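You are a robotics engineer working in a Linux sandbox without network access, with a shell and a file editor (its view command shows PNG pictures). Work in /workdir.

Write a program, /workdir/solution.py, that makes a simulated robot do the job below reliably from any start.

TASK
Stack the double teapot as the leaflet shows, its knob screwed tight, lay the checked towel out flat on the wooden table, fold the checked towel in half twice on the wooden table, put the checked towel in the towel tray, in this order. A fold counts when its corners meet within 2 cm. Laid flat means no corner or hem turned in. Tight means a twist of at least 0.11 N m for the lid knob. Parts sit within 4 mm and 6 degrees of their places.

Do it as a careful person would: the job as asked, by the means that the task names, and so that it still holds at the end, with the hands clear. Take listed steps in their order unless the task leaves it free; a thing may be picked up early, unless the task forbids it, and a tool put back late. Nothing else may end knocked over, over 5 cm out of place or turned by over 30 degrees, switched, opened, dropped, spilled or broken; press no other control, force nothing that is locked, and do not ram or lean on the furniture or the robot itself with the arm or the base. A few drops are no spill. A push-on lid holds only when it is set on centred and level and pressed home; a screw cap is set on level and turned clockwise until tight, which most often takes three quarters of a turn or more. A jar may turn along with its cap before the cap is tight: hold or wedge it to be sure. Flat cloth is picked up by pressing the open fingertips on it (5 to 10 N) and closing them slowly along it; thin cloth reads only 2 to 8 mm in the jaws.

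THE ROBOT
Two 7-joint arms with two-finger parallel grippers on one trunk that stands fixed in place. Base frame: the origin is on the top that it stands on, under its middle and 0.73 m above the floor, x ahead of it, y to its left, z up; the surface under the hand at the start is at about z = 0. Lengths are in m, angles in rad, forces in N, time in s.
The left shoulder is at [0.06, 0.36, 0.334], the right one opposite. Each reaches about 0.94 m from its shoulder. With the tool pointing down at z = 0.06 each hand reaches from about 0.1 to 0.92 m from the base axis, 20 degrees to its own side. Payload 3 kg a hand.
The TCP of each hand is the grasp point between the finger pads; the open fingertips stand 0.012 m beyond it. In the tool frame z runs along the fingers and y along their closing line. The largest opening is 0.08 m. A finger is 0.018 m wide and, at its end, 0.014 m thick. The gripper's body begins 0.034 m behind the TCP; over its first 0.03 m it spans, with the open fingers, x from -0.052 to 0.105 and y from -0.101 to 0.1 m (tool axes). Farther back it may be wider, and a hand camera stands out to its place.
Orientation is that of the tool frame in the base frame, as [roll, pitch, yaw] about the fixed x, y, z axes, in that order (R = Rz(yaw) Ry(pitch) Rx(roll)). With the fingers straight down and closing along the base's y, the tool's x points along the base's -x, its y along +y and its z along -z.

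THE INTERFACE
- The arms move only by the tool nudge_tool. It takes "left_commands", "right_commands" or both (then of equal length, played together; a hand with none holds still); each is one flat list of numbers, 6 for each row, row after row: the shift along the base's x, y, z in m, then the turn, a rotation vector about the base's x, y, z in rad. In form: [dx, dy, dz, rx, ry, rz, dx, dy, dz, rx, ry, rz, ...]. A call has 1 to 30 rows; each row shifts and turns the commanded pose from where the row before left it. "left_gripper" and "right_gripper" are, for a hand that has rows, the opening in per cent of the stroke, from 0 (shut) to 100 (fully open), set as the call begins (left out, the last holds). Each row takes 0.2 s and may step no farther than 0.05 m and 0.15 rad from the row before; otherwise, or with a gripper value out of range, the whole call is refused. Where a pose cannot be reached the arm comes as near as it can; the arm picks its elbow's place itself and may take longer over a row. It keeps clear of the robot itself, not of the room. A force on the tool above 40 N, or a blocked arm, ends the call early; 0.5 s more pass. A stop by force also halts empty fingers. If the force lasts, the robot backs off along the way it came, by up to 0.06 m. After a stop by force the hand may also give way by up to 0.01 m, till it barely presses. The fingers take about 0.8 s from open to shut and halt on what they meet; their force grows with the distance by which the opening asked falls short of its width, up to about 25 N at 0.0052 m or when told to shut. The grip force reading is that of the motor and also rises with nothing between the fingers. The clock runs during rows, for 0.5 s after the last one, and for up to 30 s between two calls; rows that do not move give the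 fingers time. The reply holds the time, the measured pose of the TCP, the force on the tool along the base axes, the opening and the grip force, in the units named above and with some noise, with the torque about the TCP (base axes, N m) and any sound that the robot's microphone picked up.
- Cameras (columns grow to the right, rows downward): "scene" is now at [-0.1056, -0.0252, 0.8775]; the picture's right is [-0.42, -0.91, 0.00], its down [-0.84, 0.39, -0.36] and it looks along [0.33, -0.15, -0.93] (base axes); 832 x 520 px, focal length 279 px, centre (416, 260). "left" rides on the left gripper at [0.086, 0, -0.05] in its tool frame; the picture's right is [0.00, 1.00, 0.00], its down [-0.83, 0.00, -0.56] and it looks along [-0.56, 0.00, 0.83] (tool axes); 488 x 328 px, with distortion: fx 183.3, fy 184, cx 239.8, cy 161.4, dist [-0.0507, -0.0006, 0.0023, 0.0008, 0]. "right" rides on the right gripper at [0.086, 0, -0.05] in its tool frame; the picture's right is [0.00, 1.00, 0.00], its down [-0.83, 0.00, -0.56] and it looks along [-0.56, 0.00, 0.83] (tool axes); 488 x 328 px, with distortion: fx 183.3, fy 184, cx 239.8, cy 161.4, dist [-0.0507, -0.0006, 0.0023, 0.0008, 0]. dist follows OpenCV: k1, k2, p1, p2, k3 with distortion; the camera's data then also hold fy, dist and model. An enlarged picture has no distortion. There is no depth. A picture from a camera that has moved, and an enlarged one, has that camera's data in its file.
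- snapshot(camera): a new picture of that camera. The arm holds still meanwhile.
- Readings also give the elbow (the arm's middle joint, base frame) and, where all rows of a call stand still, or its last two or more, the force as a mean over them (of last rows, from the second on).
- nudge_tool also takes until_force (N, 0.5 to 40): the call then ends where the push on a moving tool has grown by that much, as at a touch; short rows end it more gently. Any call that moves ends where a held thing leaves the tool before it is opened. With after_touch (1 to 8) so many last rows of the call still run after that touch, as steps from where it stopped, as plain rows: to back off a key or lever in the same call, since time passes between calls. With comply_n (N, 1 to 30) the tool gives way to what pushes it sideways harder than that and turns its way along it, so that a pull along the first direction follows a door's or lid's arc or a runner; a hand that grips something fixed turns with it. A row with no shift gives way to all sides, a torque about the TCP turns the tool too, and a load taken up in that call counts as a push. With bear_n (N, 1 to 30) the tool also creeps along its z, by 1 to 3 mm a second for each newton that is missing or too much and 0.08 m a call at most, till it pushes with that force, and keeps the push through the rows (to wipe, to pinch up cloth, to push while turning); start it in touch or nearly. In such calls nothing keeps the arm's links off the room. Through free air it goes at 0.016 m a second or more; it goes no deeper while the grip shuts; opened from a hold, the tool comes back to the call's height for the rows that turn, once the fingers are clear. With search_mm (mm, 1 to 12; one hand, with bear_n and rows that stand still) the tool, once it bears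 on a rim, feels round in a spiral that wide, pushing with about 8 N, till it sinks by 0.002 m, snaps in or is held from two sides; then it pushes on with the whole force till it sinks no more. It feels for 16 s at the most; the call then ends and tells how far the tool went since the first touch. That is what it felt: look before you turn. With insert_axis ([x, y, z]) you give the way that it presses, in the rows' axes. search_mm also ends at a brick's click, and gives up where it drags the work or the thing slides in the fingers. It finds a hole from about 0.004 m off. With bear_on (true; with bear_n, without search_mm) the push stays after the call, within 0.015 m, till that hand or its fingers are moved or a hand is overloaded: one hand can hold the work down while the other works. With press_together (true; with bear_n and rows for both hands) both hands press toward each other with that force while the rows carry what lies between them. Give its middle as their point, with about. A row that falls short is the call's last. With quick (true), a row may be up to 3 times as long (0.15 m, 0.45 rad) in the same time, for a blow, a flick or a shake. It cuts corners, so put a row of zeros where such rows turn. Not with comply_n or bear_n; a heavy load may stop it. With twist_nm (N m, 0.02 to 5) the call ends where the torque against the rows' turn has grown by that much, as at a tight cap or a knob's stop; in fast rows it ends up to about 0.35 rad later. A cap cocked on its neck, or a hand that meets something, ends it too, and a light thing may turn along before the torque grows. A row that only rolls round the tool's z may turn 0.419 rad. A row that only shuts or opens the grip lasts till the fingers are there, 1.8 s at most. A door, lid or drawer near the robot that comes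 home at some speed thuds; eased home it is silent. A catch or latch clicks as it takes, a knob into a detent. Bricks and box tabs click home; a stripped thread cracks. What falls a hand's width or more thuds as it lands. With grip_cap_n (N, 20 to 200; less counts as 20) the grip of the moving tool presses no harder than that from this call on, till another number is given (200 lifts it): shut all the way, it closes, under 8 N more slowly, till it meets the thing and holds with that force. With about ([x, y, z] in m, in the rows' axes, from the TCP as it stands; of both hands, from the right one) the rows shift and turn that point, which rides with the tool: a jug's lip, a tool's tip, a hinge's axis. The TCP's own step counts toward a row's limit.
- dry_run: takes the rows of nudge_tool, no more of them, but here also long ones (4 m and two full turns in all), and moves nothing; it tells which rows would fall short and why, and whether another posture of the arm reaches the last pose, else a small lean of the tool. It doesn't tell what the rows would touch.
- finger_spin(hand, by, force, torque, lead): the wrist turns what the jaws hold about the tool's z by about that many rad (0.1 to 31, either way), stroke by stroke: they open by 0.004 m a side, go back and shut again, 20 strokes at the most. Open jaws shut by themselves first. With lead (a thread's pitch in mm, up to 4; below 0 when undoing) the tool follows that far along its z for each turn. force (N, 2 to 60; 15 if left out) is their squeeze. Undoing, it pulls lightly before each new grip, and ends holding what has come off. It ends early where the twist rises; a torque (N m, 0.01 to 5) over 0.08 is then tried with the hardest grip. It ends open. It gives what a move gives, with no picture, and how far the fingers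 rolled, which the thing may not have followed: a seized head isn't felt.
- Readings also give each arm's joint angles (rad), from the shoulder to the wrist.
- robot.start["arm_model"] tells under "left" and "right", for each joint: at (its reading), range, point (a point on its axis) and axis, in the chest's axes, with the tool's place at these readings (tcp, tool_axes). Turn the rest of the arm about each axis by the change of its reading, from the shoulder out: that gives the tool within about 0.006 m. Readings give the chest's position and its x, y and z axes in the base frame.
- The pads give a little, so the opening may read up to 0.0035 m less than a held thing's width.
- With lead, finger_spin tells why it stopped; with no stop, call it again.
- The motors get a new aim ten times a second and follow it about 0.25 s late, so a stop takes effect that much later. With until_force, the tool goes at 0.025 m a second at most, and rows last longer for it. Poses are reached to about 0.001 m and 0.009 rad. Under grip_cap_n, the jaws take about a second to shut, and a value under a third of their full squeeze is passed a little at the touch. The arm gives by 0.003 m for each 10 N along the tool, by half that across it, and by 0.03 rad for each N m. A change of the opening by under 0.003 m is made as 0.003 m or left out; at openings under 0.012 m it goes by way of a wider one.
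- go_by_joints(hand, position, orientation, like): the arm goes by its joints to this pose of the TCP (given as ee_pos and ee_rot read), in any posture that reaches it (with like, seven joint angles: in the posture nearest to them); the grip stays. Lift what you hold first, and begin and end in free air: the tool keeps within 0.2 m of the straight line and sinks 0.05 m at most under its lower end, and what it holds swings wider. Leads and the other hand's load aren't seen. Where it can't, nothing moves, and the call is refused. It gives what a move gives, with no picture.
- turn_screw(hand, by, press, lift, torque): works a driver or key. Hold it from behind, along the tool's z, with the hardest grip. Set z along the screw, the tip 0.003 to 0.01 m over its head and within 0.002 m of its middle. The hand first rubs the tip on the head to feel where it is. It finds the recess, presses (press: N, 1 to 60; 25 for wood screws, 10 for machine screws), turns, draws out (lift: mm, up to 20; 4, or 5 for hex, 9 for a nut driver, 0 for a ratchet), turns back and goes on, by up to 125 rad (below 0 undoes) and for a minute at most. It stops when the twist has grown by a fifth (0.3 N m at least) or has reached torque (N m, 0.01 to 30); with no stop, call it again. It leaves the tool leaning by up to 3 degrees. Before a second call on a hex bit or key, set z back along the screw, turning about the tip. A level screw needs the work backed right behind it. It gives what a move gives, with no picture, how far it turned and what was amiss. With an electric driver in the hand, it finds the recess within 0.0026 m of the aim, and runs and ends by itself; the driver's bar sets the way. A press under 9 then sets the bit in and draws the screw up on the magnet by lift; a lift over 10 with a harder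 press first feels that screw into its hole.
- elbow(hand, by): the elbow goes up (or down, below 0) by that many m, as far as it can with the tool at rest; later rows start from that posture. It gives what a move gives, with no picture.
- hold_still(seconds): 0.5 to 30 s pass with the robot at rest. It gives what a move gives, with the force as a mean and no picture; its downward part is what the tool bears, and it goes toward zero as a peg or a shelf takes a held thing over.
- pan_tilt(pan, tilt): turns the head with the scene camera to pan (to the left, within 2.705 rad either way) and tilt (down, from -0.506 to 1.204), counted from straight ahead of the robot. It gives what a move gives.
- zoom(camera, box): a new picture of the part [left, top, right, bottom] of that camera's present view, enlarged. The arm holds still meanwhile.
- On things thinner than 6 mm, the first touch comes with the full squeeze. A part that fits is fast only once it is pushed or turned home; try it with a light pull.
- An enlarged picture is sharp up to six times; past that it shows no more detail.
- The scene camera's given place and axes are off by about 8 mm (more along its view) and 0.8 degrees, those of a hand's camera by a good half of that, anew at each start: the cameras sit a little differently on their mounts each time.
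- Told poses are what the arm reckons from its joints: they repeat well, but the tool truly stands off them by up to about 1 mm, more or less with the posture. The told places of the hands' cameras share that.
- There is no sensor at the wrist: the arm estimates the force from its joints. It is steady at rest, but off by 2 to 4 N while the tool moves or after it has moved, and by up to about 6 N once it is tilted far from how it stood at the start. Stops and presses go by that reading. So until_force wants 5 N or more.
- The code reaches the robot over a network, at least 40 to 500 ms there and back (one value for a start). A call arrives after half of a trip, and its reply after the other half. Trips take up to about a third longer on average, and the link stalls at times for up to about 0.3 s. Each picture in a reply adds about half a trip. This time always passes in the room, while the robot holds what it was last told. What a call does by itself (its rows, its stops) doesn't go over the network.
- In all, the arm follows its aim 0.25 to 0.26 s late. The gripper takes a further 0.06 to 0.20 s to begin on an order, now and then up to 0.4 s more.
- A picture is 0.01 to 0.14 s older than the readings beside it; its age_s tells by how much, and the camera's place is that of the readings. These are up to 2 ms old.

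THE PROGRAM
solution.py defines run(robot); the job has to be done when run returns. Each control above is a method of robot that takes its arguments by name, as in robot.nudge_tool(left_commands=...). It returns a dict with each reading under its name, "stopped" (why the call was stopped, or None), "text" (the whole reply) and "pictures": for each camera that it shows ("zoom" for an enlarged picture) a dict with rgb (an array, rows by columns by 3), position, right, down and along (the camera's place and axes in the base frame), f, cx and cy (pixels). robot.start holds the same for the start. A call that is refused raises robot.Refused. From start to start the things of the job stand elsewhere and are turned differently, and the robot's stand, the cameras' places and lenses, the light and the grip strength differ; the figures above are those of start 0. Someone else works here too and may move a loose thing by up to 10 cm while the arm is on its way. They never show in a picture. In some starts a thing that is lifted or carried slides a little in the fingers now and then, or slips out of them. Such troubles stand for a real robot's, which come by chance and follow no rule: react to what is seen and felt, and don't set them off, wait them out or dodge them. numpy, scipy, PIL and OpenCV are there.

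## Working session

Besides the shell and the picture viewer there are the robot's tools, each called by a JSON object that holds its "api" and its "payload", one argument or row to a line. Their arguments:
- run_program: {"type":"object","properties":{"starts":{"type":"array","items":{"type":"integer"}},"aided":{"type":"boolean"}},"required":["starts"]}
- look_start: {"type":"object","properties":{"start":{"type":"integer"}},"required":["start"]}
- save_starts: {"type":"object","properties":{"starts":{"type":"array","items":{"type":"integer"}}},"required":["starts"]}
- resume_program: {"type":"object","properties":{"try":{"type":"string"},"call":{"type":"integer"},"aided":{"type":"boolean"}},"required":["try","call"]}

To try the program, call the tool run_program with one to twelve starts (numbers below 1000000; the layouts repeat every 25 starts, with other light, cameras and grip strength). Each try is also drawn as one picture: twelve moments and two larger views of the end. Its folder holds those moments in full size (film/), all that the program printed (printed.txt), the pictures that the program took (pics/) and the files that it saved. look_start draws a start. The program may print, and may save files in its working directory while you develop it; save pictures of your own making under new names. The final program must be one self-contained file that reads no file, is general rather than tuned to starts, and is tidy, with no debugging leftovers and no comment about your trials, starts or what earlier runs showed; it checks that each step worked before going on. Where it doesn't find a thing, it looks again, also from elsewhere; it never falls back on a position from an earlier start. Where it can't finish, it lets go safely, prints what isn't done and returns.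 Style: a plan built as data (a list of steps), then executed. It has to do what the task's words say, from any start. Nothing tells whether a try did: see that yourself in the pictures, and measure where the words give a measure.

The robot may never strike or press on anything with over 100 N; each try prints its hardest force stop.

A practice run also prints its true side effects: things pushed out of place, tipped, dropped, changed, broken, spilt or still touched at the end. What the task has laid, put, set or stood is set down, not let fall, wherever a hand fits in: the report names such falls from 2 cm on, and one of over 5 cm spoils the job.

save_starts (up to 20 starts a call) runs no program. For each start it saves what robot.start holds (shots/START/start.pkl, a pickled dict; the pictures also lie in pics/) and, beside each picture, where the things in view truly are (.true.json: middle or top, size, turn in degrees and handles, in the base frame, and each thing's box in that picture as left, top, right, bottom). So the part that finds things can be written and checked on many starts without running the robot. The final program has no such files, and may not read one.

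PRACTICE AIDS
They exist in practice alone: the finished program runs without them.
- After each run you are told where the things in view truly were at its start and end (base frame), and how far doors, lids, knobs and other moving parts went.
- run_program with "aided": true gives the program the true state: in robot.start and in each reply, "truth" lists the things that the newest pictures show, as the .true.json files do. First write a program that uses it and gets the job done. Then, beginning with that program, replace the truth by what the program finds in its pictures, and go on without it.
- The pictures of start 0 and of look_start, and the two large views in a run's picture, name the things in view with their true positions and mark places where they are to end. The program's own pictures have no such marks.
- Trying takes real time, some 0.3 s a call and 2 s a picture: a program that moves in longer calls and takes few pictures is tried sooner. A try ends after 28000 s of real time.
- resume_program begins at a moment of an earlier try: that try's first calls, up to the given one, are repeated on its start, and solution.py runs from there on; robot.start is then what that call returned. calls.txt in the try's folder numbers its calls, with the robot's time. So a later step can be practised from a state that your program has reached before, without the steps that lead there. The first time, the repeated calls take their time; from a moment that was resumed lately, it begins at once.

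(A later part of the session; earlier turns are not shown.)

```bash
cd /workdir && cat src/c_view.py src/d_shapes.py src/e_fit.py; cat runs/175_start121/mount.json; dev/zp 175:121:24,28,36 2>&1 | tail -3
```

```text
# ---------------------------------------------------------------- cameras

HAND_CAMERA = Pose(np.array([0.086, 0.0, -0.05]), np.array([[0, -0.8275, -0.5615], [1, 0, 0], [0, -0.5615, 0.8275]]))
DIRECTIONS = 8


def hand_pixels(tool, points):
    """Where points fall in the plain picture of a hand camera."""
    local = carry(inverse(compose(tool, HAND_CAMERA)), points)
    xy = local[:, :2] / np.maximum(local[:, 2:], 1e-3)
    return 183.6 * xy * (1 - 0.05 * np.minimum((xy ** 2).sum(1, keepdims=True), 3)) + [240, 162]


def sample(image, pixels, outside=0.0):
    """Interpolated values of an image at an array of pixel positions."""
    flat = pixels.reshape(-1, 2)
    padded = np.zeros(((len(flat) // 512 + 1) * 512, 2), np.float32)
    padded[:len(flat)] = np.clip(flat, -9, 9999)
    values = cv2.remap(image, padded.reshape(-1, 512, 2), None, cv2.INTER_LINEAR, borderValue=(outside,) * 4)
    return values.reshape((-1,) + image.shape[2:])[:len(flat)].reshape(pixels.shape[:-1] + image.shape[2:])


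def disc(radius):
    return cv2.getStructuringElement(cv2.MORPH_ELLIPSE, (2 * int(radius) + 1,) * 2)


def hues(rgb):
    """Red and blue against green, as logarithms."""
    log = np.log(cv2.GaussianBlur(np.asarray(rgb, np.float32), (0, 0), 0.7) + 2)
    return log[..., ::2] - log[..., 1:2]


def wood_hue(rgb):
    """The hue of the table in this light: the commonest warm one."""
    values = hues(rgb).reshape(-1, 2)
    wood = np.array([0.24, -0.4])
    for reach in (0.25, 0.15, 0.08, 0.08):
        wood = np.median(np.vstack([values[norm(values - wood) < reach], wood]), axis=0)
    return wood


def colour_classes(rgb, wood):
    red, blue = np.moveaxis(hues(rgb) - wood, -1, 0)
    cool = blue > 0.16 - 0.15 * np.clip(red, -0.4, 0)
    grey = cool & (red > -0.42) & (red < 0.05)
    wooden = ~cool & (blue > -0.5) & (red > -0.2) & (red < 0.4)
    level = rgb.mean(2) / np.median(rgb.mean(2)[wooden] if wooden.any() else rgb)
    reddish = (red > 0.2) & (blue > 0.15)
    white = np.median(blue[reddish]) if reddish.sum() > 30 else 0.37
    pale = (blue > 0.6 * white) & (red > -0.5 * white - 0.15) & (level > 0.2)
    cloth = pale & (blue < white + 0.1 + 0.2 * np.maximum(red, 0)) & (red > -0.5 * white - 0.09)
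    cloth |= (red > 0.2) & (blue > 0.22 * white) & (blue < white + 0.3) & (level > 0.15)
    classes = dict(wood=wooden, cool=cool, grey=grey, dark=grey & (level < 0.85), light=grey & (level > 0.6), blue=cool & (red < -0.42),
                   yellow=(blue <= -0.5) & (red < 0.18), pale=pale, cloth=cloth,
                   check=cloth & (blue > 0.8 * white) & (red > 0.13 - 0.5 * white))
    classes["lit"] = classes["check"] | cloth & ((level > 0.95) & (blue > 0.8 * white) | (red > 0.2))
    classes["whiteness"] = np.where(red > 0.2, 1, blue / white)
    return {name: mask.astype(np.float32) for name, mask in classes.items()}


class View:
    """An enlarged picture with its camera, corrected by the measured error of the camera's mount."""

    def __init__(self, picture, mount, wood):
        self.told = Pose(np.array(picture["position"]), Rotation.from_matrix(
            np.column_stack([picture[key] for key in ("right", "down", "along")])).as_matrix())
        self.f, self.centre = picture["f"], np.array([picture["cx"], picture["cy"]]) - 0.5
        self.rgb = cv2.GaussianBlur(np.asarray(picture["rgb"], np.float32), (0, 0), 0.9)
        self.clear = np.zeros(self.rgb.shape[:2], np.float32)
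        self.clear[3:-3, 3:-3] = 1
        level = cv2.GaussianBlur(self.rgb.mean(2), (0, 0), 3)[..., None] + 0.2 * np.median(self.rgb) + 3
        self.slopes = [cv2.Sobel(self.rgb, -1, *order, scale=0.125) / level for order in ((1, 0), (0, 1))]
        self.colours, self.spreads = colour_classes(self.rgb, wood), {}
        self.remount(mount)

    def remount(self, mount):
        self.camera = compose(self.told, Pose(mount[:3], turn(mount[3:])))
        return self

    def project(self, points):
        local = (points - self.camera.p) @ self.camera.R
        return self.f * local[..., :2] / np.maximum(local[..., 2:], 1e-3) + self.centre

    def scale(self, point):
        """Pixels to the metre at a point."""
        return self.f / max((point - self.camera.p) @ self.camera.R[:, 2], 1e-3)

    def on_plane(self, pixels, z):
        rays = np.concatenate([(pixels - self.centre) / self.f, np.ones(pixels.shape[:-1] + (1,))], -1) @ self.camera.R.T
        return self.camera.p + rays * (z - self.camera.p[2]) / np.minimum(rays[..., 2:], -1e-3)

    def sees(self, points):
        return sample(self.clear, self.project(points)) > 0.5

    def hide(self, points, margin=2):
        """Leaves out the part of the picture that a convex body covers."""
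        hull = cv2.convexHull(np.clip(self.project(points), -9999, 9999).round().astype(np.int32))
        cv2.fillConvexPoly(self.clear, hull, 0)
        cv2.polylines(self.clear, [hull], True, 0, 2 * margin)

    def paint(self, colour, points):
        """At which of the points a colour shows."""
        return sample(self.colours[colour] * self.clear, self.project(points)) > 0.5

    def edge(self, dx, dy, normals):
        """From 0 to 1: how clearly slopes make an edge across the normals."""
        across = ((dx * normals[..., :1] + dy * normals[..., 1:]) ** 2).mean(-1)
        total = (dx ** 2 + dy ** 2).mean(-1) + 1e-9
        return (across / total) ** 4 * across / (across + 0.035 ** 2), np.sqrt(across)

    def spread(self, reach):
        """For each direction, the clearest edge within reach of each pixel."""
        if reach not in self.spreads:
            normals = heading(np.arange(DIRECTIONS) * np.pi / DIRECTIONS)[:, :2].astype(np.float32)
            self.spreads[reach] = np.array([cv2.dilate(self.edge(*self.slopes, n)[0], disc(reach)) for n in normals])
        return self.spreads[reach]

    def match(self, pixels, normals, reach):
        """For points of a contour: the edge that each belongs to, and how clear that is."""
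        steps = np.linspace(-reach - 1, reach + 1, 2 * int(reach + 1) * 2 + 1)
        probes = pixels[:, None] + steps[:, None] * normals[:, None]
        clarity, height = self.edge(*(sample(s, probes) for s in self.slopes), normals[:, None])
        before, here, after = height[:, :-2], height[:, 1:-1], height[:, 2:]
        merit = clarity[:, 1:-1] * np.sqrt(here) * ((here >= before) & (here > after)) / (1 + 2 * (steps[1:-1] / reach) ** 2)
        best = np.arange(len(pixels)), merit.argmax(1)
        fine = 0.5 * (before - after)[best] / np.minimum((before + after - 2 * here)[best], -1e-9)
        offset = steps[1:-1][best[1]] + np.clip(fine, -0.5, 0.5) * (steps[1] - steps[0])
        return pixels + offset[:, None] * normals, clarity[:, 1:-1][best] * (merit[best] > 0)


def hand_boxes(gap):
    """The hand as boxes (low and high corners) in the tool's frame; the fingers come first."""
    fingers = [((-wide, gap / 2, back), (wide, gap / 2 + thick, front))
               for wide, thick, back, front in ((0.009, 0.016, -0.01, 0.012), (0.011, 0.027, -0.034, -0.01))]
    fingers += [((low[0], -high[1], low[2]), (high[0], -low[1], high[2])) for low, high in fingers]
    return np.array(fingers + [((-0.027, -0.101, -0.11), (0.027, 0.101, -0.034)), ((-0.052, -0.02, -0.11), (0, 0.02, -0.034)),
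                               ((0, -0.025, -0.11), (0.112, 0.025, -0.034)), ((-0.046, -0.046, -0.2), (0.046, 0.046, -0.11))])


def box(low, high):
    return np.array(list(itertools.product(*zip(low, high))))


def look(arm, points=None):
    """An enlarged picture of the points, or of all in sight, by the arm's camera."""
    pixels = np.array([[0, 0], [488, 328]]) if points is None else np.clip(hand_pixels(arm.pose, points), 0, [488, 328])
    middle, size = (pixels.min(0) + pixels.max(0)) / 2, np.ptp(pixels, axis=0)
    half = np.array([244, 164]) * np.clip(max(size / [488, 328]), 1 / 6, 1)
    middle = np.clip(middle, half, [488, 328] - half)
    frame = [int(round(v)) for v in np.r_[middle - half, middle + half]]
    picture = arm.rig.call("zoom", camera=arm.name, box=frame)["pictures"]["zoom"]
    if arm.wood is None:
        arm.wood = wood_hue(picture["rgb"])
    view = View(picture, arm.mount, arm.wood)
    for low, high in hand_boxes(arm.gap)[:4]:
        view.hide(carry(arm.pose, box(low, high)), 4)
    return view


# ---------------------------------------------------------------- the things' shapes (sizes in mm)

AROUND = heading(np.arange(64) * np.pi / 32)
BOARD_TOP = 0.010


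def circles(*profile, every=1):
    """Points on circles given as (radius, height)."""
    return np.vstack([(r * AROUND[::every] + h * UP) / 1000 for r, h in profile])


def line(*corners):
    """Points along a line through corners given as (x, height)."""
    return np.vstack([np.linspace([a[0], 0, a[1]], [b[0], 0, b[1]], 4) for a, b in zip(corners, corners[1:])]) / 1000


def tube(points, radius):
    return (points[:, None] + radius / 1000 * np.vstack([np.eye(3), -np.eye(3)])).reshape(-1, 3)


def ball(middle, radius):
    return middle + radius * unit(box([-1] * 3, [1] * 3).tolist() + np.vstack([np.eye(3), -np.eye(3)]).tolist())


def axes_tilted(*tilts):
    """Upright, and all round at each of these tilts in degrees."""
    return [UP] + [np.cos(rad(tilt)) * UP + np.sin(rad(tilt)) * way for tilt in tilts for way in AROUND[::8 if tilt < 12 else 4 if tilt < 45 else 2]]


# edges: (number of probes, points of a convex piece), from the top down; colours: (class, points); hulls: convex
# pieces that make it up; axes: the ways it may lean; limbs: the colours that tell how it is turned.
class Kind:
    def __init__(self, name, edges, colours, hulls, axes, limbs=()):
        self.name, self.edges, self.colours, self.hulls, self.axes, self.limbs = name, edges, colours, hulls, axes, limbs
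        self.solid = np.vstack(hulls)
        self.height = self.solid[:, 2].max()
        self.centre, self.radius = UP * self.height / 2, norm(hulls[0][:, :2]).max()

    def resting(self, middle, axis=UP):
        """Its pose with its middle above a point, its lowest point between the table's and the board's top."""
        R = swing(UP, axis)
        return Pose(at_height(middle - R @ self.centre, BOARD_TOP / 2 - (self.solid @ R[2]).min()), R)


def pot(name, rim, body, handle, spout, axes):
    edges = [(50, circles(rim[0])), (50, circles(rim[1])), (60, circles(*body))]
    hulls = [circles((0.7 * body[0][0], 0), *body, *rim, every=2)] + np.split(tube(handle, 11), 3) + np.split(tube(spout, 11), 3)
    return Kind(name, edges, [("blue", circles(*body[3:], every=4)), ("cool", circles((0.6 * rim[0][0], rim[0][1]), every=8))],
                hulls, axes, [("grey", handle[2:9]), ("blue", spout[2:])])


KETTLE = pot("kettle", [(41.8, 100), (45.45, 100)], [(66, 18), (71, 38), (70, 49), (67.5, 58), (61, 69), (52, 79)],
             line((72, 81), (98, 84), (109, 73), (109, 29)), line((-78, 37), (-94, 51), (-99, 71), (-105, 91)), [UP])
TEAPOT = pot("teapot", [(27, 79), (30, 79)], [(47, 20), (53, 33), (52, 41), (49, 49), (43, 56), (36, 62)],
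             line((54, 59), (74, 60), (82, 51), (82, 23)), line((-62, 35), (-70, 49), (-72, 60), (-75, 69)), axes_tilted(8, 16))
STRAINER = Kind("strainer",
                [(50, circles((29.5, 55))), (40, circles((27.2, 55))), (40, circles((22.75, 44))),
                 (40, circles((29.5, 46), (29.5, 55))), (40, circles((21, 0), (23, 44)))],
                [("grey", circles((12, 42), (0, 30), every=8))],
                [circles((21, 0), (22, 22), (29.5, 46), (29.5, 55), every=4)], axes_tilted(8, 16, 79))
LID = Kind("lid", [(24, circles((2.2, 21), (2.2, 39))), (70, circles((29.7, 15))), (50, circles((29.7, 7), (29.7, 15)))],
           [("blue", circles((13, 20), (22, 17), every=8))],
           [circles((26, 0), (29.7, 15), (15, 20), every=4), circles((2, 21), (2, 30), (2, 39), every=16)], axes_tilted(8, 16, 24))
COLLAR = Kind("collar", [(60, circles((14.2, 8))), (20, circles((4, 8))), (20, circles((3.3, 6.1)))],
              [("grey", circles((9, 8), every=4))], [circles((14.2, 0), (14.2, 8), every=4)], axes_tilted(10, 20, 32))
KNOB = Kind("knob", [(30, circles((8, 20))), (40, circles((12.5, 16))), (50, circles((12.3, 0), (12.5, 16)))],
            [("dark", circles((3, 20), (7, 20), (10, 18), every=8))], [circles((12.5, 0), (12.5, 16), (8, 20), every=4)], axes_tilted(11, 24, 90))


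def sheet(corner, first, second, step):
    """Points that cover a parallelogram."""
    a, b = (np.linspace(0, 1, int(norm(side) / step) + 2) for side in (np.array(first), np.array(second)))
    return (np.array(corner) + a[:, None, None] * first + b[:, None] * second).reshape(-1, 3)


BOARD_HALF = np.array([0.16, 0.145])
BOARD_EDGES = [(160, box([*-BOARD_HALF, BOARD_TOP], [*BOARD_HALF, BOARD_TOP])[::2])]
LEAFLET_FACE = np.array([-0.0965, 0, 0.265])
LEAFLET_SOLID = np.vstack([sheet([x, -0.21, 0], [0, 0.42, 0], LEAFLET_FACE * [way, 1, 1], 0.025) for x, way in ((0, 1), (-0.193, -1))])
LEAFLET_COLOURS = [("light", np.vstack([np.linspace([0, -0.2, 0], [0, 0.2, 0], 11) + share * LEAFLET_FACE for share in (0.03, 0.3)])),
                   ("wood", np.vstack([np.linspace([0.01, -0.2, 0], [0.01, 0.2, 0], 11), box([-0.01, -0.225, 0], [0, 0.225, 0])]))]
TRAY_HALF, TRAY_TOP = np.array([0.1025, 0.135]), 0.03
TRAY_RIM = np.vstack([np.linspace(a, b, 25) for a, b in itertools.combinations(box([*-TRAY_HALF, TRAY_TOP], [*TRAY_HALF, TRAY_TOP])[::2], 2)
                      if (a == b).sum() == 2])


def tilt_of(pose):
    return angle_between(pose.R[:, 2], UP)


# ---------------------------------------------------------------- finding shapes in pictures

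def contour(edges, pose, view, density=1.0):
    """The edges that a thing shows: evenly spread points in its own frame, and their normals in the picture."""
    found, hulls = [(np.zeros((0, 3)), np.zeros((0, 2)))], []
    eye = carry(inverse(pose), view.camera.p)
    for count, points in edges:
        flat = points[0, 2] == points[-1, 2]
        if flat and eye[2] < points[0, 2] + 0.2 * norm(eye[:2]):
            continue
        pixels = view.project(carry(pose, points))
        ring = cv2.convexHull(pixels.astype(np.float32), returnPoints=False).ravel()
        ring = np.r_[ring, ring[0]]
        sides = np.diff(pixels[ring], axis=0)
        run, outward = np.r_[0, np.cumsum(norm(sides))], unit(sides[:, ::-1] * [1, -1])
        marks = (np.arange(int(count * density)) + 0.5) * run[-1] / int(count * density)
        spots = np.column_stack([np.interp(marks, run, c) for c in np.hstack([points, pixels])[ring].T])
        outside = [(spots[:, 3:] @ normals.T - offsets).max(1) for normals, offsets in hulls]
        shown = np.ones(len(marks), bool)
        if hulls and not flat:
            shown = np.min(outside, axis=0) > 1
        elif hulls and (points[0, ::2] < edges[0][1][0, ::2]).all():
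            shown = outside[-1] < -1
        hulls.append((outward, (outward * pixels[ring[1:]]).sum(1)))
        found.append((spots[shown, :3], outward[np.clip(np.searchsorted(run, marks) - 1, 0, len(sides) - 1)][shown]))
    return tuple(np.vstack(column) for column in zip(*found))


def matches(edges, pose, view, reach):
    """The contour's points in view, their normals, and the edges found within reach (m) with their clarity."""
    points, normals = contour(edges, pose, view)
    seen = view.sees(carry(pose, points))
    pixels = view.project(carry(pose, points[seen]))
    return (points[seen], normals[seen]) + view.match(pixels, normals[seen], max(1.5, reach * view.scale(pose.p)))


def misfit(pose, view, found):
    points, normals, edges, _ = found
    return ((view.project(carry(pose, points)) - edges) * normals).sum(1)


def robust_misfit(pose, view, found, size):
    errors = misfit(pose, view, found)
    return np.sign(errors) * size * np.sqrt(found[3] * np.log1p((errors / size) ** 2))


def quality(edges, pose, views):
    """The share of the contour that the pictures bear out."""
    marks = []
    for view in views:
        found = matches(edges, pose, view, 0.0005)
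        marks.append(found[3] / (1 + (misfit(pose, view, found) / max(1.0, 0.0005 * view.scale(pose.p))) ** 4))
    return np.concatenate(marks).sum() / max(sum(map(len, marks)), 0.4 * sum(count for count, _ in edges))


def refine(edges, pose, views, doubt, reaches=(0.002, 0.001, 0.0006)):
    """The pose that fits the edges best; doubt tells how far it may shift and turn about its own axes."""
    pivot, x = edges[0][1].mean(0), np.zeros(6)

    def stirred(x):
        return shifted(about(pose, pivot, turn(x[3:])), x[:3])

    def errors(x, found, size):
        now = stirred(x)
        return np.concatenate([robust_misfit(now, view, f, size) for view, f in zip(views, found)] + [x / doubt])

    for reach in reaches:
        found = [matches(edges, stirred(x), view, reach) for view in views]
        x = least_squares(errors, x, args=(found, 0.4 + 300 * reach), x_scale=[1, 1, 1, 30, 30, 30], method="lm", max_nfev=60).x
    return stirred(x)


def lattice(step, *spans):
    """Shifts in steps, up to the spans along x, y and z."""
    axes = [np.arange(-int(span / step + 0.5), int(span / step + 0.5) + 1) * step for span in spans]
    return np.stack(np.meshgrid(*axes), -1).reshape(-1, len(spans))


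def scan(edges, pose, views, step, span, rise):
    """The score and the best of the poses shifted by up to span sideways and rise up or down."""
    shifts = lattice(step, span, span, rise)
    total, count = np.zeros(len(shifts)), np.zeros(len(shifts))
    for view in views:
        points, normals = contour(edges, pose, view, 0.4)
        spread = view.spread(int(np.clip(0.6 * step * view.scale(pose.p), 1, 12)))
        pixels = np.clip(view.project(carry(pose, points) + shifts[:, None]) + 0.5, 0, np.array(spread.shape[:0:-1]) - 1).astype(int)
        columns, rows = pixels[..., 0], pixels[..., 1]
        seen = view.clear[rows, columns]
        total += (spread[np.round(bearing(normals) * DIRECTIONS / np.pi).astype(int) % DIRECTIONS, rows, columns] * seen).sum(1)
        count += seen.sum(1)
    scores = total / np.maximum(count, 0.16 * sum(n for n, _ in edges))
    return scores.max(), shifted(pose, shifts[scores.argmax()])


def colour_share(colours, views, place):
    """How much of the coloured points, put somewhere by place(points), shows its colour."""
    total, count = 0.0, 0.0
    for view in views:
        for name, points in colours:
            pixels = view.project(place(points))
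            seen = sample(view.clear, pixels)
            total, count = total + (sample(view.colours[name], pixels) * seen).sum(-1), count + seen.sum(-1)
    return total / np.maximum(count, 0.6 * sum(len(points) for _, points in colours))


def best(scored, count=1):
    return sorted(scored, key=lambda entry: -entry[0])[:count]


FREE, LEVEL, FLAT = ((0.01, 0.01, rise, tip, tip, 1e-4) for rise, tip in ((0.004, 0.3), (0.004, 0.001), (0.00005, 0.001)))


def fit(kind, poses, views, span, rise=0.005, doubt=FREE, thorough=False):
    """The score and the pose of a thing that is within span of one of these poses, the first being the likeliest."""
    def polished(pose):
        pose = refine(kind.edges, scan(kind.edges, pose, views, 0.0007, 0.002, min(rise, 0.0014))[1], views, doubt, (0.001, 0.0006))
        colour = colour_share(kind.colours, views, lambda points: carry(pose, points))
        return quality(kind.edges, pose, views) * min(1.0, 0.25 + colour), pose

    rough = [scan(kind.edges, pose, views, max(span / 5, 0.0007), span, rise) for pose in poses]
    results = [polished(refine(kind.edges, pose, views, doubt, (0.002, 0.001))) for _, pose in rough[:1] + best(rough[1:], 2)]
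    if thorough:
        pose = best(results)[0][1]
        results += [polished(about(pose, kind.edges[0][1].mean(0), turn(rad(5) * way))) for way in AROUND[::16]]
    return best(results)[0]


def with_limbs(kind, pose, views):
    """The pose turned about its axis to where handle and spout are seen, and how well they are."""
    angles = rad(np.arange(360))
    turns = pose.R @ turn(angles[:, None] * UP)
    shares = colour_share(kind.limbs, views, lambda points: pose.p + np.einsum("aij,nj->ani", turns, points))
    peak = np.convolve(np.tile(shares, 3), np.ones(7), "same")[360:720].argmax()
    near = np.arange(peak - 14, peak + 15)
    weights = np.maximum(shares[near % 360] - 0.6 * shares[peak], 0) + 1e-9
    return shares[peak], Pose(pose.p, pose.R @ turn(UP * rad(near @ weights / weights.sum())))


def candidates(kind, views, spots, count):
    """The spots at which the colours speak most for a thing."""
    inside, around = (colour_share(colours, views, lambda points: spots[:, None] + points + UP * BOARD_TOP / 2)
                      for colours in (kind.colours, [("wood", (1.3 * kind.radius + 0.005) * AROUND[::4] + kind.centre)]))
    scores, chosen = inside * (0.3 + around), []
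    while len(chosen) < count and scores.max() > 0.25:
        close = norm(spots - spots[scores.argmax()]) < kind.radius
        weights = np.maximum(scores[close] - 0.8 * scores.max(), 0)
        chosen.append(weights @ spots[close] / weights.sum())
        scores[close] = 0
    return chosen


def detect(kind, views, spots):
    """Scores and poses of what may be the thing at or near the spots, the likeliest first."""
    found = []
    for spot in candidates(kind, views, spots, 5):
        near = [view for view in views if view.sees(spot + kind.centre)] or views
        found.append(fit(kind, [kind.resting(spot, axis) for axis in kind.axes], near[:2], 0.015, 0))
        if found[-1][0] > 0.55:
            break
    return best(found, 3)


def find_board(views, kettle, facing):
    """The board that the kettle stands on, with its x axis near the direction facing."""
    tries = [scan(BOARD_EDGES, Pose(at_height(kettle.p, 0), turned(facing + rad(a))), views, 0.004, 0.12, 0) for a in range(-10, 11, 2)]
    return refine(BOARD_EDGES, best(tries)[0][1], views, (0.01, 0.01, 1e-5, 1e-4, 1e-4, 0.1), (0.005, 0.003))


def find_leaflet(views, near, facing):
    """Score and pose of the foot of the leaflet's front."""
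    found, spots = [], at_height(near, 0) + sheet([-0.15, -0.15, 0], [0.3, 0, 0], [0, 0.3, 0], 0.008)
    for R in (turned(facing + rad(a)) for a in range(-27, 28, 3)):
        scores = colour_share(LEAFLET_COLOURS, views, lambda points: spots[:, None] + points @ R.T)
        found.append((scores.max(), Pose(spots[scores > scores.max() - 0.01].mean(0), R)))
    return best(found)[0]


[[0.0025511264528067954, 0.0037090343517488422, 0.0004751716417368389, -0.009132988633097722, 0.0031733878837636167, 0.0012906248342143191], [0.2280735969543457, -0.38857126235961914]]121 22 027; 121 28 034; 121 36 044; 
```

View /workdir/pics/m0.png

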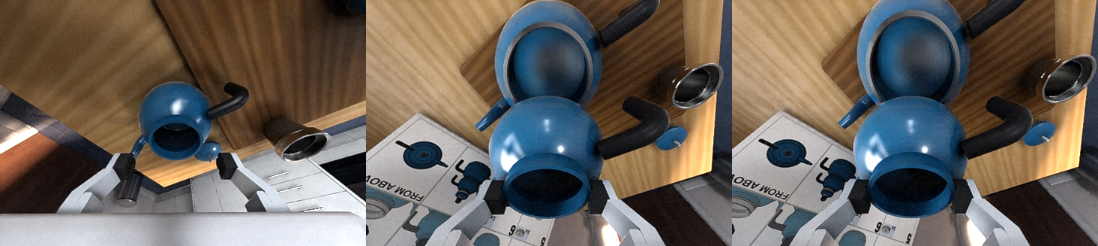

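```bash
cd /workdir && for d in runs/17[45]_start*; do echo -n "${d#runs/} "; grep -h -o 'F1 \[[^ ]* [^ ]*' $d/log.txt | head -1 | tr '\n' ' '; grep -h -o 'F2 [0-9]* [^ ]*' $d/log.txt | head -1 | tr '\n' ' ';  grep -h -o 'TRAY [0-9]* [^ ]*' $d/log.txt | head -1; echo; done | grep F2; dev/zp 175:103:18,20,22,28,30,32,34; dev/jj 175_start103 30 36 R
```

```text
174_start100 F1 [-34,22,6] [4,20,0] F2 45 [[-35,1,16],[4,20,1],[0,0,1],[1,13,11]] 
174_start102 F1 [-2,13,-1] [2,8,0] F2 11 [[-5,6,8],[1,7,1],[0,0,1],[-3,9,8]] TRAY 10 [[1,-7,10],[-6,-8,5],[0,0,5],[-2,-9,10]]
174_start108 F1 [-33,21,4] [5,19,0] F2 61 [[-30,-1,5],[3,18,1],[0,0,1],[-37,49,3]] TRAY 65 [[25,1,7],[-3,-20,5],[0,0,5],[39,-53,7]]
174_start110 F1 [-9,15,3] [2,9,0] F2 16 [[-11,5,11],[2,9,1],[0,0,1],[-2,10,7]] TRAY 12 [[8,-7,10],[-3,-11,5],[0,0,5],[0,-9,9]]
174_start113 F1 [-6,16,0] [2,9,0] F2 16 [[-11,6,10],[2,9,1],[0,0,1],[-4,11,11]] TRAY 17 [[10,-8,12],[-2,-13,5],[0,0,5],[4,-15,13]]
174_start114 F1 [-1,11,-3] [1,7,-1] F2 9 [[0,1,8],[1,7,1],[0,0,2],[1,5,6]] TRAY 9 [[-1,-4,13],[-1,-9,5],[0,0,6],[-1,-5,11]]
174_start116 F1 [-2,13,0] [1,9,0] F2 12 [[2,9,6],[2,9,1],[0,0,2],[4,11,5]] TRAY 16 [[0,-15,10],[0,-13,5],[0,0,5],[-2,-16,9]]
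174_start117 F1 [-1,11,-1] [1,7,-1] F2 9 [[4,5,4],[1,7,1],[0,0,2],[5,8,3]] TRAY 10 [[-8,-4,7],[-6,-7,5],[0,0,5],[-10,-4,6]]
174_start122 F1 [-3,13,-1] [1,9,0] F2 10 [[1,4,8],[1,8,1],[0,0,1],[3,7,8]] TRAY 11 [[-2,-6,13],[-1,-11,5],[0,0,5],[-4,-8,12]]
175_start100 F1 [-8,12,0] [1,8,-1] F2 18 [[-8,15,8],[0,7,1],[0,0,2],[-1,16,10]] TRAY 22 [[3,-21,13],[-4,-10,5],[0,0,5],[-3,-21,13]]
175_start107 F1 [-2,12,-1] [1,7,0] F2 11 [[-2,-2,9],[1,6,1],[0,0,2],[-1,2,9]] TRAY 14 [[3,1,14],[-1,-8,5],[0,0,5],[0,-1,14]]
175_start108 F1 [-4,13,0] [1,6,0] F2 20 [[-2,6,7],[0,7,1],[0,0,2],[1,19,8]] TRAY 21 [[0,-3,21],[-1,-8,5],[0,0,5],[-2,-15,20]]
175_start111 F1 [-2,9,0] [2,8,0] F2 10 [[-5,-1,6],[1,6,1],[0,0,1],[-2,1,6]] TRAY 9 [[4,-1,10],[-1,-8,5],[0,0,5],[1,-1,9]]
175_start120 F1 [-8,12,0] [2,6,0] F2 21 [[-1,17,12],[2,6,1],[0,0,1],[3,18,11]] TRAY 21 [[1,-18,15],[-4,-11,5],[0,0,5],[-4,-19,14]]
175_start124 F1 [-2,12,1] [1,9,0] F2 19 [[-4,17,9],[1,9,1],[0,0,1],[-2,18,9]] TRAY 19 [[5,-17,11],[0,-11,5],[0,0,6],[3,-19,11]]
103 18 022; 103 20 024; 103 22 027; 103 28 034; 103 30 036; 103 32 039; 103 32 039; 31 R -0.1 1.2 0.2 0.9 -0.2 1.0 -0.7 [832,373,38] el[533,11,364] g79.9
33 R -0.1 1.2 0.2 0.9 -0.2 1.0 -0.7 [832,373,37] el[533,11,367] g46.9
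34 R -0.1 1.3 0.2 0.9 -0.2 1.0 -0.7 [832,373,23] el[532,13,355] g46.9
35 R -0.1 1.3 0.2 0.9 -0.2 1.0 -0.7 [832,373,23] el[532,13,354] g46.9
36 R -0.1 1.3 0.2 0.9 -0.2 1.0 -0.7 [831,374,23] el[532,13,354] g46.9
```

View /workdir/pics/m0.png

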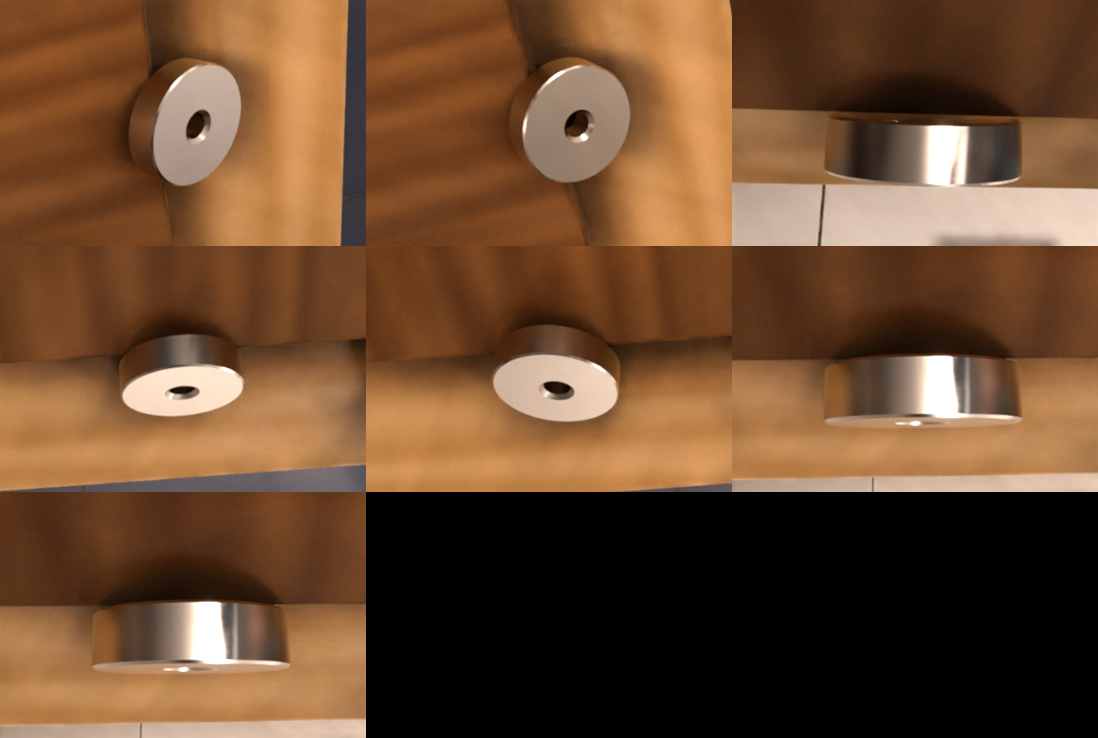

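```bash
cd /workdir && python dev/t_ph2.py 175 2>&1 | tail -12; sed -n 1,30p runs/175_start106/log.txt | cut -c1-170; dev/zp 175:118:115,117,119,121,123,125 175:115:25,57,59,61,63 
```

```text
175_start100 F1 ('-8', '1') e +1.0 +3.6 delta 8.5 far(close) -2.7 far(over) -2.0 near(over) +0.9
175_start106 F1 ('-49', '3') e -1.0 -1.1 delta 8.8 far(close) -6.4 far(over) -2.2 near(over) -0.8
175_start107 F1 ('-2', '1') e +0.5 +3.4 delta 9.2 far(close) -1.2 far(over) +0.1 near(over) +0.2
175_start108 F1 ('-4', '1') e +0.4 +1.0 delta 8.7 far(close) -4.2 far(over) -1.2 near(over) -0.6
175_start120 F1 ('-8', '2') e +0.5 -1.0 delta 9.8 far(close) -5.2 far(over) -2.4 near(over) -1.1
175_start124 F1 ('-2', '1') e +1.1 +2.7 delta 8.8 far(close) -0.7 far(over) -1.2 near(over) +0.6
300    call 198 in row 3 (right hand): the torque grew by the amount asked; the commande [] [0.5591, -0.3168, 0.2266]
304 ok find c16 move c16 teapot c37 strainer c58 lid c79 collar c100 knob c121 screw c201
308 ok find c203
328    spike in row 5 (right hand 214
338   pinch l 3.0 (F2 z-0.7) r 2.3 (F3 z-0.7)
372   see 0.1131 [289 388 291 391] mis 14 c234 open 1.0 top 0.007 z [1 1]
406   see 0.1126 [290 386 296 394] mis 17 c250 open 1.0 top 0.007 z [1 1]
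406   e-1.0
406   e-1.1
433   pinch r 1.8 (F1 z-0.1) l 2.8 (F2 z-0.3)
458   see 0.0631 [142 390 162 393] mis 31 c275 F1 [-49,25,5] [3,23,0] e409
458 TROUBLE fold the towel once | the towel is not neatly folded once c250-275
467   see 0.0632 [144 391 162 394] mis 30 c282 F1 [-49,25,5] [3,23,0] e409
467 TROUBLE fold the towel once | the towel is not lying flat c277-282
467 TROUBLE pull the towel square | the towel is not lying flat c282-282
467   see 0.0634 [142 391 161 394] mis 32 c283 F1 [-49,25,5] [3,23,0] e410
467 TROUBLE lay the towel out flat | no short side of the towel lies open c282-283
476   see 0.0634 [142 390 162 395] mis 30 c291 F1 [-49,25,5] [3,23,0] e409
476 TROUBLE lay the towel out flat | no short side of the towel lies open c285-291
484   see 0.0635 [144 392 162 395] mis 30 c298 F1 [-49,25,5] [3,23,0] e410
484 TROUBLE lay the towel out flat | no short side of the towel lies open c293-298
118 115 138; 118 117 141; 118 119 143; 118 121 145; 118 123 147; 118 125 150; 115 23 028; 115 55 069; 115 55 069; 115 61 076; 115 63 079; 
```

View /workdir/pics/m0.png

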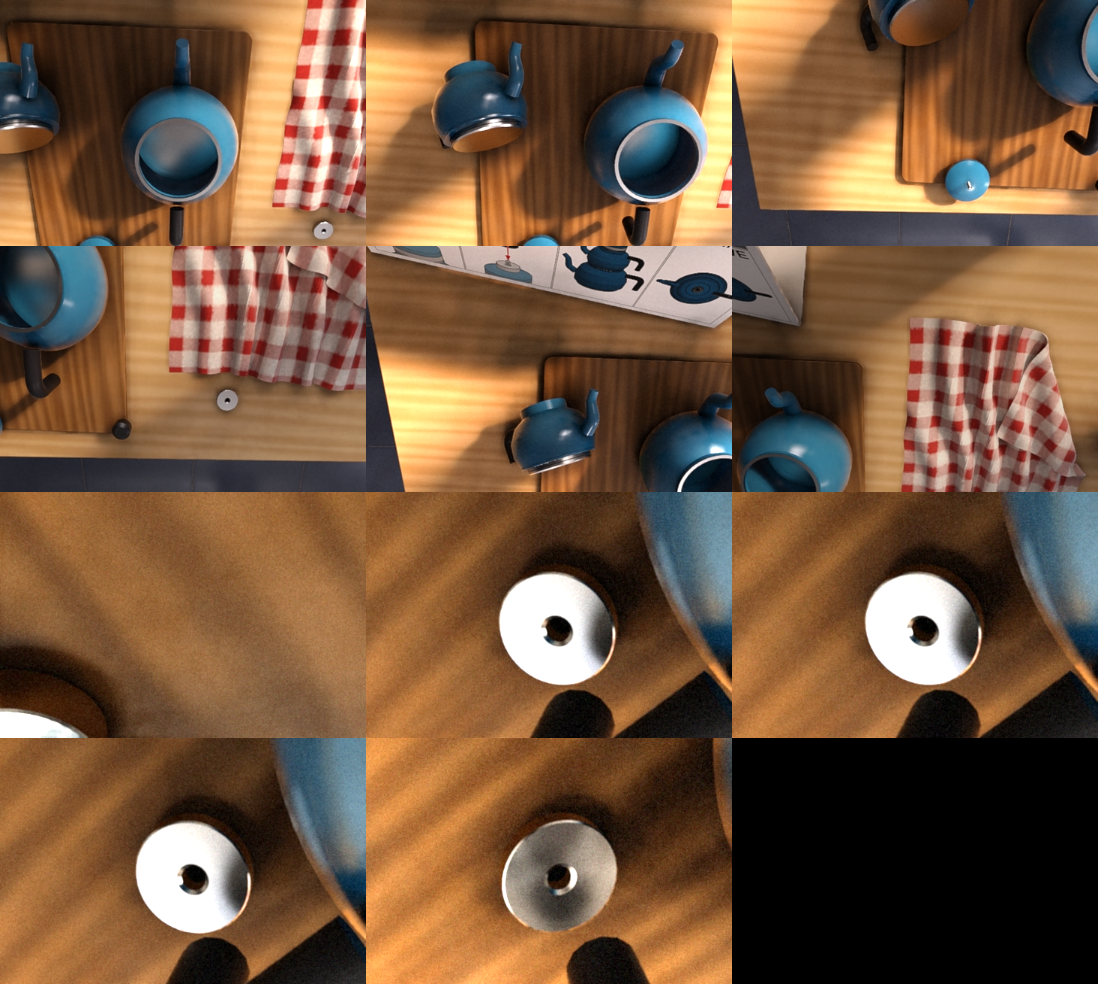

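```bash
cd /workdir && cat dev/t_ph2.py; for r in 168 169 170 171 172 173 174; do python dev/t_ph2.py $r 2>/dev/null; done | awk '{print $1,$3,$4,"e",$6,$7,"close",$11,"over",$13,"near",$15}' | sort -k8 -g; cat src/k_outline.py
```

```text
import sys; sys.path.insert(0,'/workdir/dev')
from t_ph import *
ims=[]
def one(d):
    L=list(looks(d))
    log=open(d+'/log.txt').read(); m=re.search(r'F1 \[(-?\d+),(-?\d+),-?\d+\] \[(-?\d+),(-?\d+)',log); es=re.findall(r' e([+-][\d.]+)',log)
    prev=None
    for x in L:
        if cv2.contourArea(cv2.convexHull(x[2][:,:2].astype(np.float32)))<0.09:
            if prev is not None: break
            continue
        prev=x
    es+=["-","-"]
    if prev is None or not m: return []
    st,r,C,v,mid,along,out,base=prev; B=np.array([along,out,UP]); Cw=C@B
    o=Outline(table_of(st),v,mid,0.33); q=o.quadrangle(along)
    ax=level(q[2]+q[3]-q[0]-q[1]); A=np.cross(ax,UP); c=q.mean(0)
    delta=np.mean([phase(v,o.flanks(c+k*ax,ax).mean(0)-0.01*ax,A,ax) for k in(-0.15,-0.07,0,0.07,0.15)])
    pics=sorted(glob.glob(d+'/pics/*_zoom.png')); nb=pics[pics.index(base+'.png')+1][:-4]
    P=json.load(open(nb+'.json')); P['rgb']=cv2.imread(nb+'.png')[...,::-1].copy(); mm=json.load(open(d+'/mount.json')) if os.path.exists(d+'/mount.json') else M[st]; w=View(P,np.array(mm[0]),np.array(mm[1]))
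    J=np.array([l.split() for l in open(d+'/joints.txt')],float); J=J[(J[:,0]>r['c'])&(J[:,28]<0.04)][0]; R=J[18:21]; Lp=J[15:18]
    ph=phase(w,R-0.015*ax,A,-ax); ph0=phase(v,R-0.015*ax,A,-ax); phn=phase(v,Lp,A,ax)
    ims.append(cv2.resize(P['rgb'],(244,164)))
    return ['%s F1 %s e %s %s delta %.1f far(close) %+.1f far(over) %+.1f near(over) %+.1f'%(d.split('/')[-1],m.group(1,3) if m else '-',es[0],es[1],1000*delta,1000*(delta-ph),1000*(delta-ph0),1000*(delta-phn))]
ds=[os.path.dirname(f) for a in sys.argv[1:] for f in sorted(glob.glob('/workdir/runs/%s_*/data.json'%a))]
for d in ds:
    try:
        for r in one(d): print(r)
    except Exception as e: print(d,repr(e)[:80])
cv2.imwrite('/workdir/pics/m0.png',np.hstack(ims[:4])[...,::-1])
174_start117 ('-1', '1') e +2.5 -4.8 close -10.2 over -8.2 near -0.4
171_start117 ('-2', '4') e +3.1 -5.7 close -10.1 over -8.1 near +2.1
174_start107 ('-34', '6') e +1.3 -5.4 close -10.1 over -8.6 near +0.3
174_start108 ('-33', '5') e +1.5 -5.5 close -9.5 over -9.2 near +2.1
174_start110 ('-9', '2') e +2.8 -3.1 close -9.3 over -9.7 near +0.5
171_start106 ('-34', '4') e +1.5 -4.8 close -8.9 over -5.4 near +1.1
174_start100 ('-34', '4') e +1.9 -3.7 close -8.6 over -8.2 near +1.7
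171_start121 ('-3', '0') e +3.4 -3.8 close -8.1 over -7.8 near +1.6
174_start122 ('-3', '1') e +4.0 -2.7 close -7.9 over -7.2 near +1.6
171_start107 ('-2', '2') e +1.6 -3.5 close -7.8 over -5.7 near +0.8
171_start120 ('-3', '3') e +2.5 -4.0 close -7.7 over -5.8 near +0.0
174_start114 ('-1', '1') e +0.9 -1.9 close -7.6 over -5.2 near +1.1
174_start116 ('-2', '1') e +2.5 -1.9 close -7.6 over -6.5 near +0.4
171_start115 ('-2', '1') e +3.9 -1.9 close -5.2 over -7.2 near +1.4
174_start113 ('-6', '2') e +2.6 +1.0 close -4.5 over -5.6 near +1.9
# ---------------------------------------------------------------- seeing the towel

LONG, SHORT = 0.392, 0.292
STEP = 0.002


class Outline:
    """The towel's border, anticlockwise in even steps, as far as a view shows it."""

    def __init__(self, table, view, middle, reach, cell=0.0015):
        axis = np.arange(-reach, reach, cell)
        points = at_height(middle, 0.003) + np.stack(np.meshgrid(axis, axis, [0.0]), -1)[:, :, 0]
        checks = grown(view.paint("check", points), -0.002 / cell)
        near, on_table = grown(checks, 0.03 / cell), points @ table.out < table.edge - 0.008
        whiteness = sample(view.colours["whiteness"], view.project(points))
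        wood = (on_table & ~near & view.sees(points) & (whiteness < 0.85)).astype(np.float32)
        glare, weight = (cv2.GaussianBlur(values, (0, 0), 0.015 / cell) for values in (wood * whiteness, wood))
        mask = near & (view.paint("lit", points) | (view.paint("cloth", points) | view.paint("pale", points)) & on_table) & (2 * whiteness > 1 + glare / (weight + 1e-4))
        for cells in (-1, 3, -5, 3):
            mask = grown(mask, cells)
        mask = largest(mask)
        if mask.sum() * cell ** 2 < 0.001:
            raise Trouble("the towel is not in view")
        border = max(cv2.findContours(mask.astype(np.uint8), cv2.RETR_EXTERNAL, cv2.CHAIN_APPROX_NONE)[0], key=len)[::-1, 0]
        line = gaussian_filter1d(points[border[:, 1], border[:, 0]] * [1, 1, 0], 0.002 / cell, axis=0, mode="wrap")
        run = np.r_[0, np.cumsum(norm(np.diff(line, axis=0)))]
        picks = np.searchsorted(run, np.arange(0, run[-1], STEP))
        clear = grown(np.pad(view.sees(points)[1:-1, 1:-1], 1), -0.005 / cell)
        self.points, self.seen = line[picks], clear[border[picks, 1], border[picks, 0]]
        self.area, self.middle = cv2.contourArea(border) * cell ** 2, points[mask].mean(0) * [1, 1, 0]

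    def between(self, first, last):
        return np.roll(self.points, -first, 0)[:(last - first) % len(self.points)]

    def tip(self, index, near=4, far=20):
        """The corner near a point of the border: where the lines of its two legs, from near to far steps off, cross."""
        legs = [np.array_split(self.points[(index + side * np.arange(near, far)) % len(self.points)], 2) for side in (1, -1)]
        (a, u), (b, v) = [(np.vstack(leg).mean(0), unit(leg[1].mean(0) - leg[0].mean(0))) for leg in legs]
        crossing = np.cross(u, v)[2]
        return a + u * np.cross(b - a, v)[2] / crossing if crossing > 0.5 else self.points[index]

    def blunt(self, corner):
        """How much of a corner is missing."""
        return norm(self.points - self.tip(norm(self.points - corner).argmin(), 14, 40)).min()

    def farthest(self, direction):
        return int(np.where(self.seen, self.points @ direction, -np.inf).argmax())

    def corners(self):
        """Where the border turns sharply outward."""
        ahead, behind = (unit(np.roll(self.points, -side * 18, 0) - self.points) for side in (1, -1))
        angles = np.arctan2(np.cross(ahead, behind)[:, 2], (ahead * behind).sum(1)) % (2 * np.pi)
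        return np.flatnonzero((angles == minimum_filter1d(angles, 36, mode="wrap")) & (angles < rad(118)) & self.seen)

    def corner_near(self, point):
        tips = [self.tip(index) for index in self.corners()]
        if not tips or norm(tips - point).min() > 0.04:
            raise Trouble("a corner of the towel is not where it should be")
        return tips[norm(tips - point).argmin()]

    def hems(self):
        """The short sides that lie stretched out, each as its two corners in clockwise order."""
        for first, last in itertools.permutations(self.corners(), 2):
            ends, points = np.array([self.tip(last), self.tip(first)]), self.between(first, last)
            roughness = np.median(np.abs(np.cross(unit(ends[1] - ends[0]), points - ends[0])[:, 2]))
            if abs(norm(ends[1] - ends[0]) - SHORT) < 0.025 and roughness < 0.006:
                yield ends

    def quadrangle(self, along):
        """The four corners, anticlockwise from the one that lies back along the direction and to its right."""
        angle = rad(cv2.minAreaRect(self.points[:, :2].astype(np.float32))[2])
        angle = bearing(along) + wrap(4 * (angle - bearing(along))) / 4
        return np.array([self.tip(self.farthest(heading(angle + rad(45 + 90 * i)))) for i in (2, 3, 0, 1)])

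    def flanks(self, point, axis):
        """The border to the right and to the left of a point on the axis."""
        across = np.cross(axis, UP)
        offsets = (self.points[np.abs((self.points - point) @ axis) < 0.012] - point) @ across
        if not (offsets.size and offsets.min() < 0 < offsets.max()):
            raise Trouble("the towel is no longer where it was")
        return point + np.outer([np.median(offsets[offsets > 0]), np.median(offsets[offsets < 0])], across)

    def misfit(self, corners):
        """How far the border is from the figure with these corners, and the corners from the border."""
        sides = np.min([segment_distance(self.points, a, b) for a, b in zip(corners, np.roll(corners, 1, 0))], axis=0)
        return max(sides.max(), cKDTree(self.points).query(corners)[0].max())

    def still_lies(self, arm, point):
        """Whether the arm's camera shows cloth and bare table round the point where the outline has them."""
        spots = at_height(point, 0.003) + sheet([-0.07, -0.07, 0], [0.14, 0, 0], [0, 0.14, 0], 0.005)
        view, border = look(arm, spots), self.points[:, :2].astype(np.float32)
        spots = spots[view.sees(spots)]
        depths = np.array([cv2.pointPolygonTest(border, spot[:2].tolist(), True) for spot in spots])
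        bare = view.paint("wood", spots)
        return (bare & (depths > 0.008)).sum() + (view.paint("check", spots) & (depths < -0.022)).sum() < 28


def sides_of(corners):
    """The lengths of a quadrangle's sides, from its first corner on."""
    return norm(np.roll(corners, -1, 0) - corners)


def corner_in_view(scene, near, direction):
    """The corner of the towel that lies on the table toward the direction, as the right hand's camera sees it from where it is."""
    outline = Outline(scene.table, look(scene.right, at_height(near, 0.003) + box([-0.08, -0.08, 0], [0.08, 0.08, 0])), near, 0.09)
    return outline.corner_near(outline.points[outline.farthest(direction)])


def drawn_in(arm, pose):
    """The pose upright and drawn well toward the arm's shoulder, clear of the other hand."""
    return Pose(at_height(arm.shoulder + 0.41 * heading(arm.azimuth(pose.p) + rad(5)), 0.16), tool_rot(tool_yaw(pose.R)))


def give_way(scene):
    """Takes the right hand to where the left one can swing past."""
    go_over(scene, in_lane(scene, 0.15, 0) + 0.15 * scene.table.along, 0.42)


def park_left(scene):
    left = scene.left
    if norm(left.pose.p - PARKED.p) > 0.01:
        with contextlib.suppress(Trouble):
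            give_way(scene)
        scene.travel(left, drawn_in(left, left.pose), gap=STROKE)
        give_way(scene)
        scene.travel(left, PARKED, gap=STROKE)
        left.unwind()


def see_towel(scene, reach=0.25):
    """The towel's whole outline from above; also looks for it where it is not expected."""
    table = scene.table
    park_left(scene)
    places = [scene.towel + a * table.along + b * table.out for a, b in ((0, 0), (-0.2, 0), (0.1, -0.15))]
    for height in (0.24 + reach / 2, 0.46, 0.46, 0.46):
        go_over(scene, scene.towel, height)
        view = look_at_patch(scene, scene.towel, reach, reach)
        try:
            outline = Outline(table, view, scene.towel, 1.4 * reach)
        except Trouble:
            places.append(places.pop(0))
            scene.towel, reach = places[0], 0.35
            continue
        scene.towel, reach = outline.middle, max(reach, 0.3)
        if outline.seen.all():
            table.measure_edge(view, outline.middle)
            return outline
    raise Trouble("the towel is not wholly in view")
```

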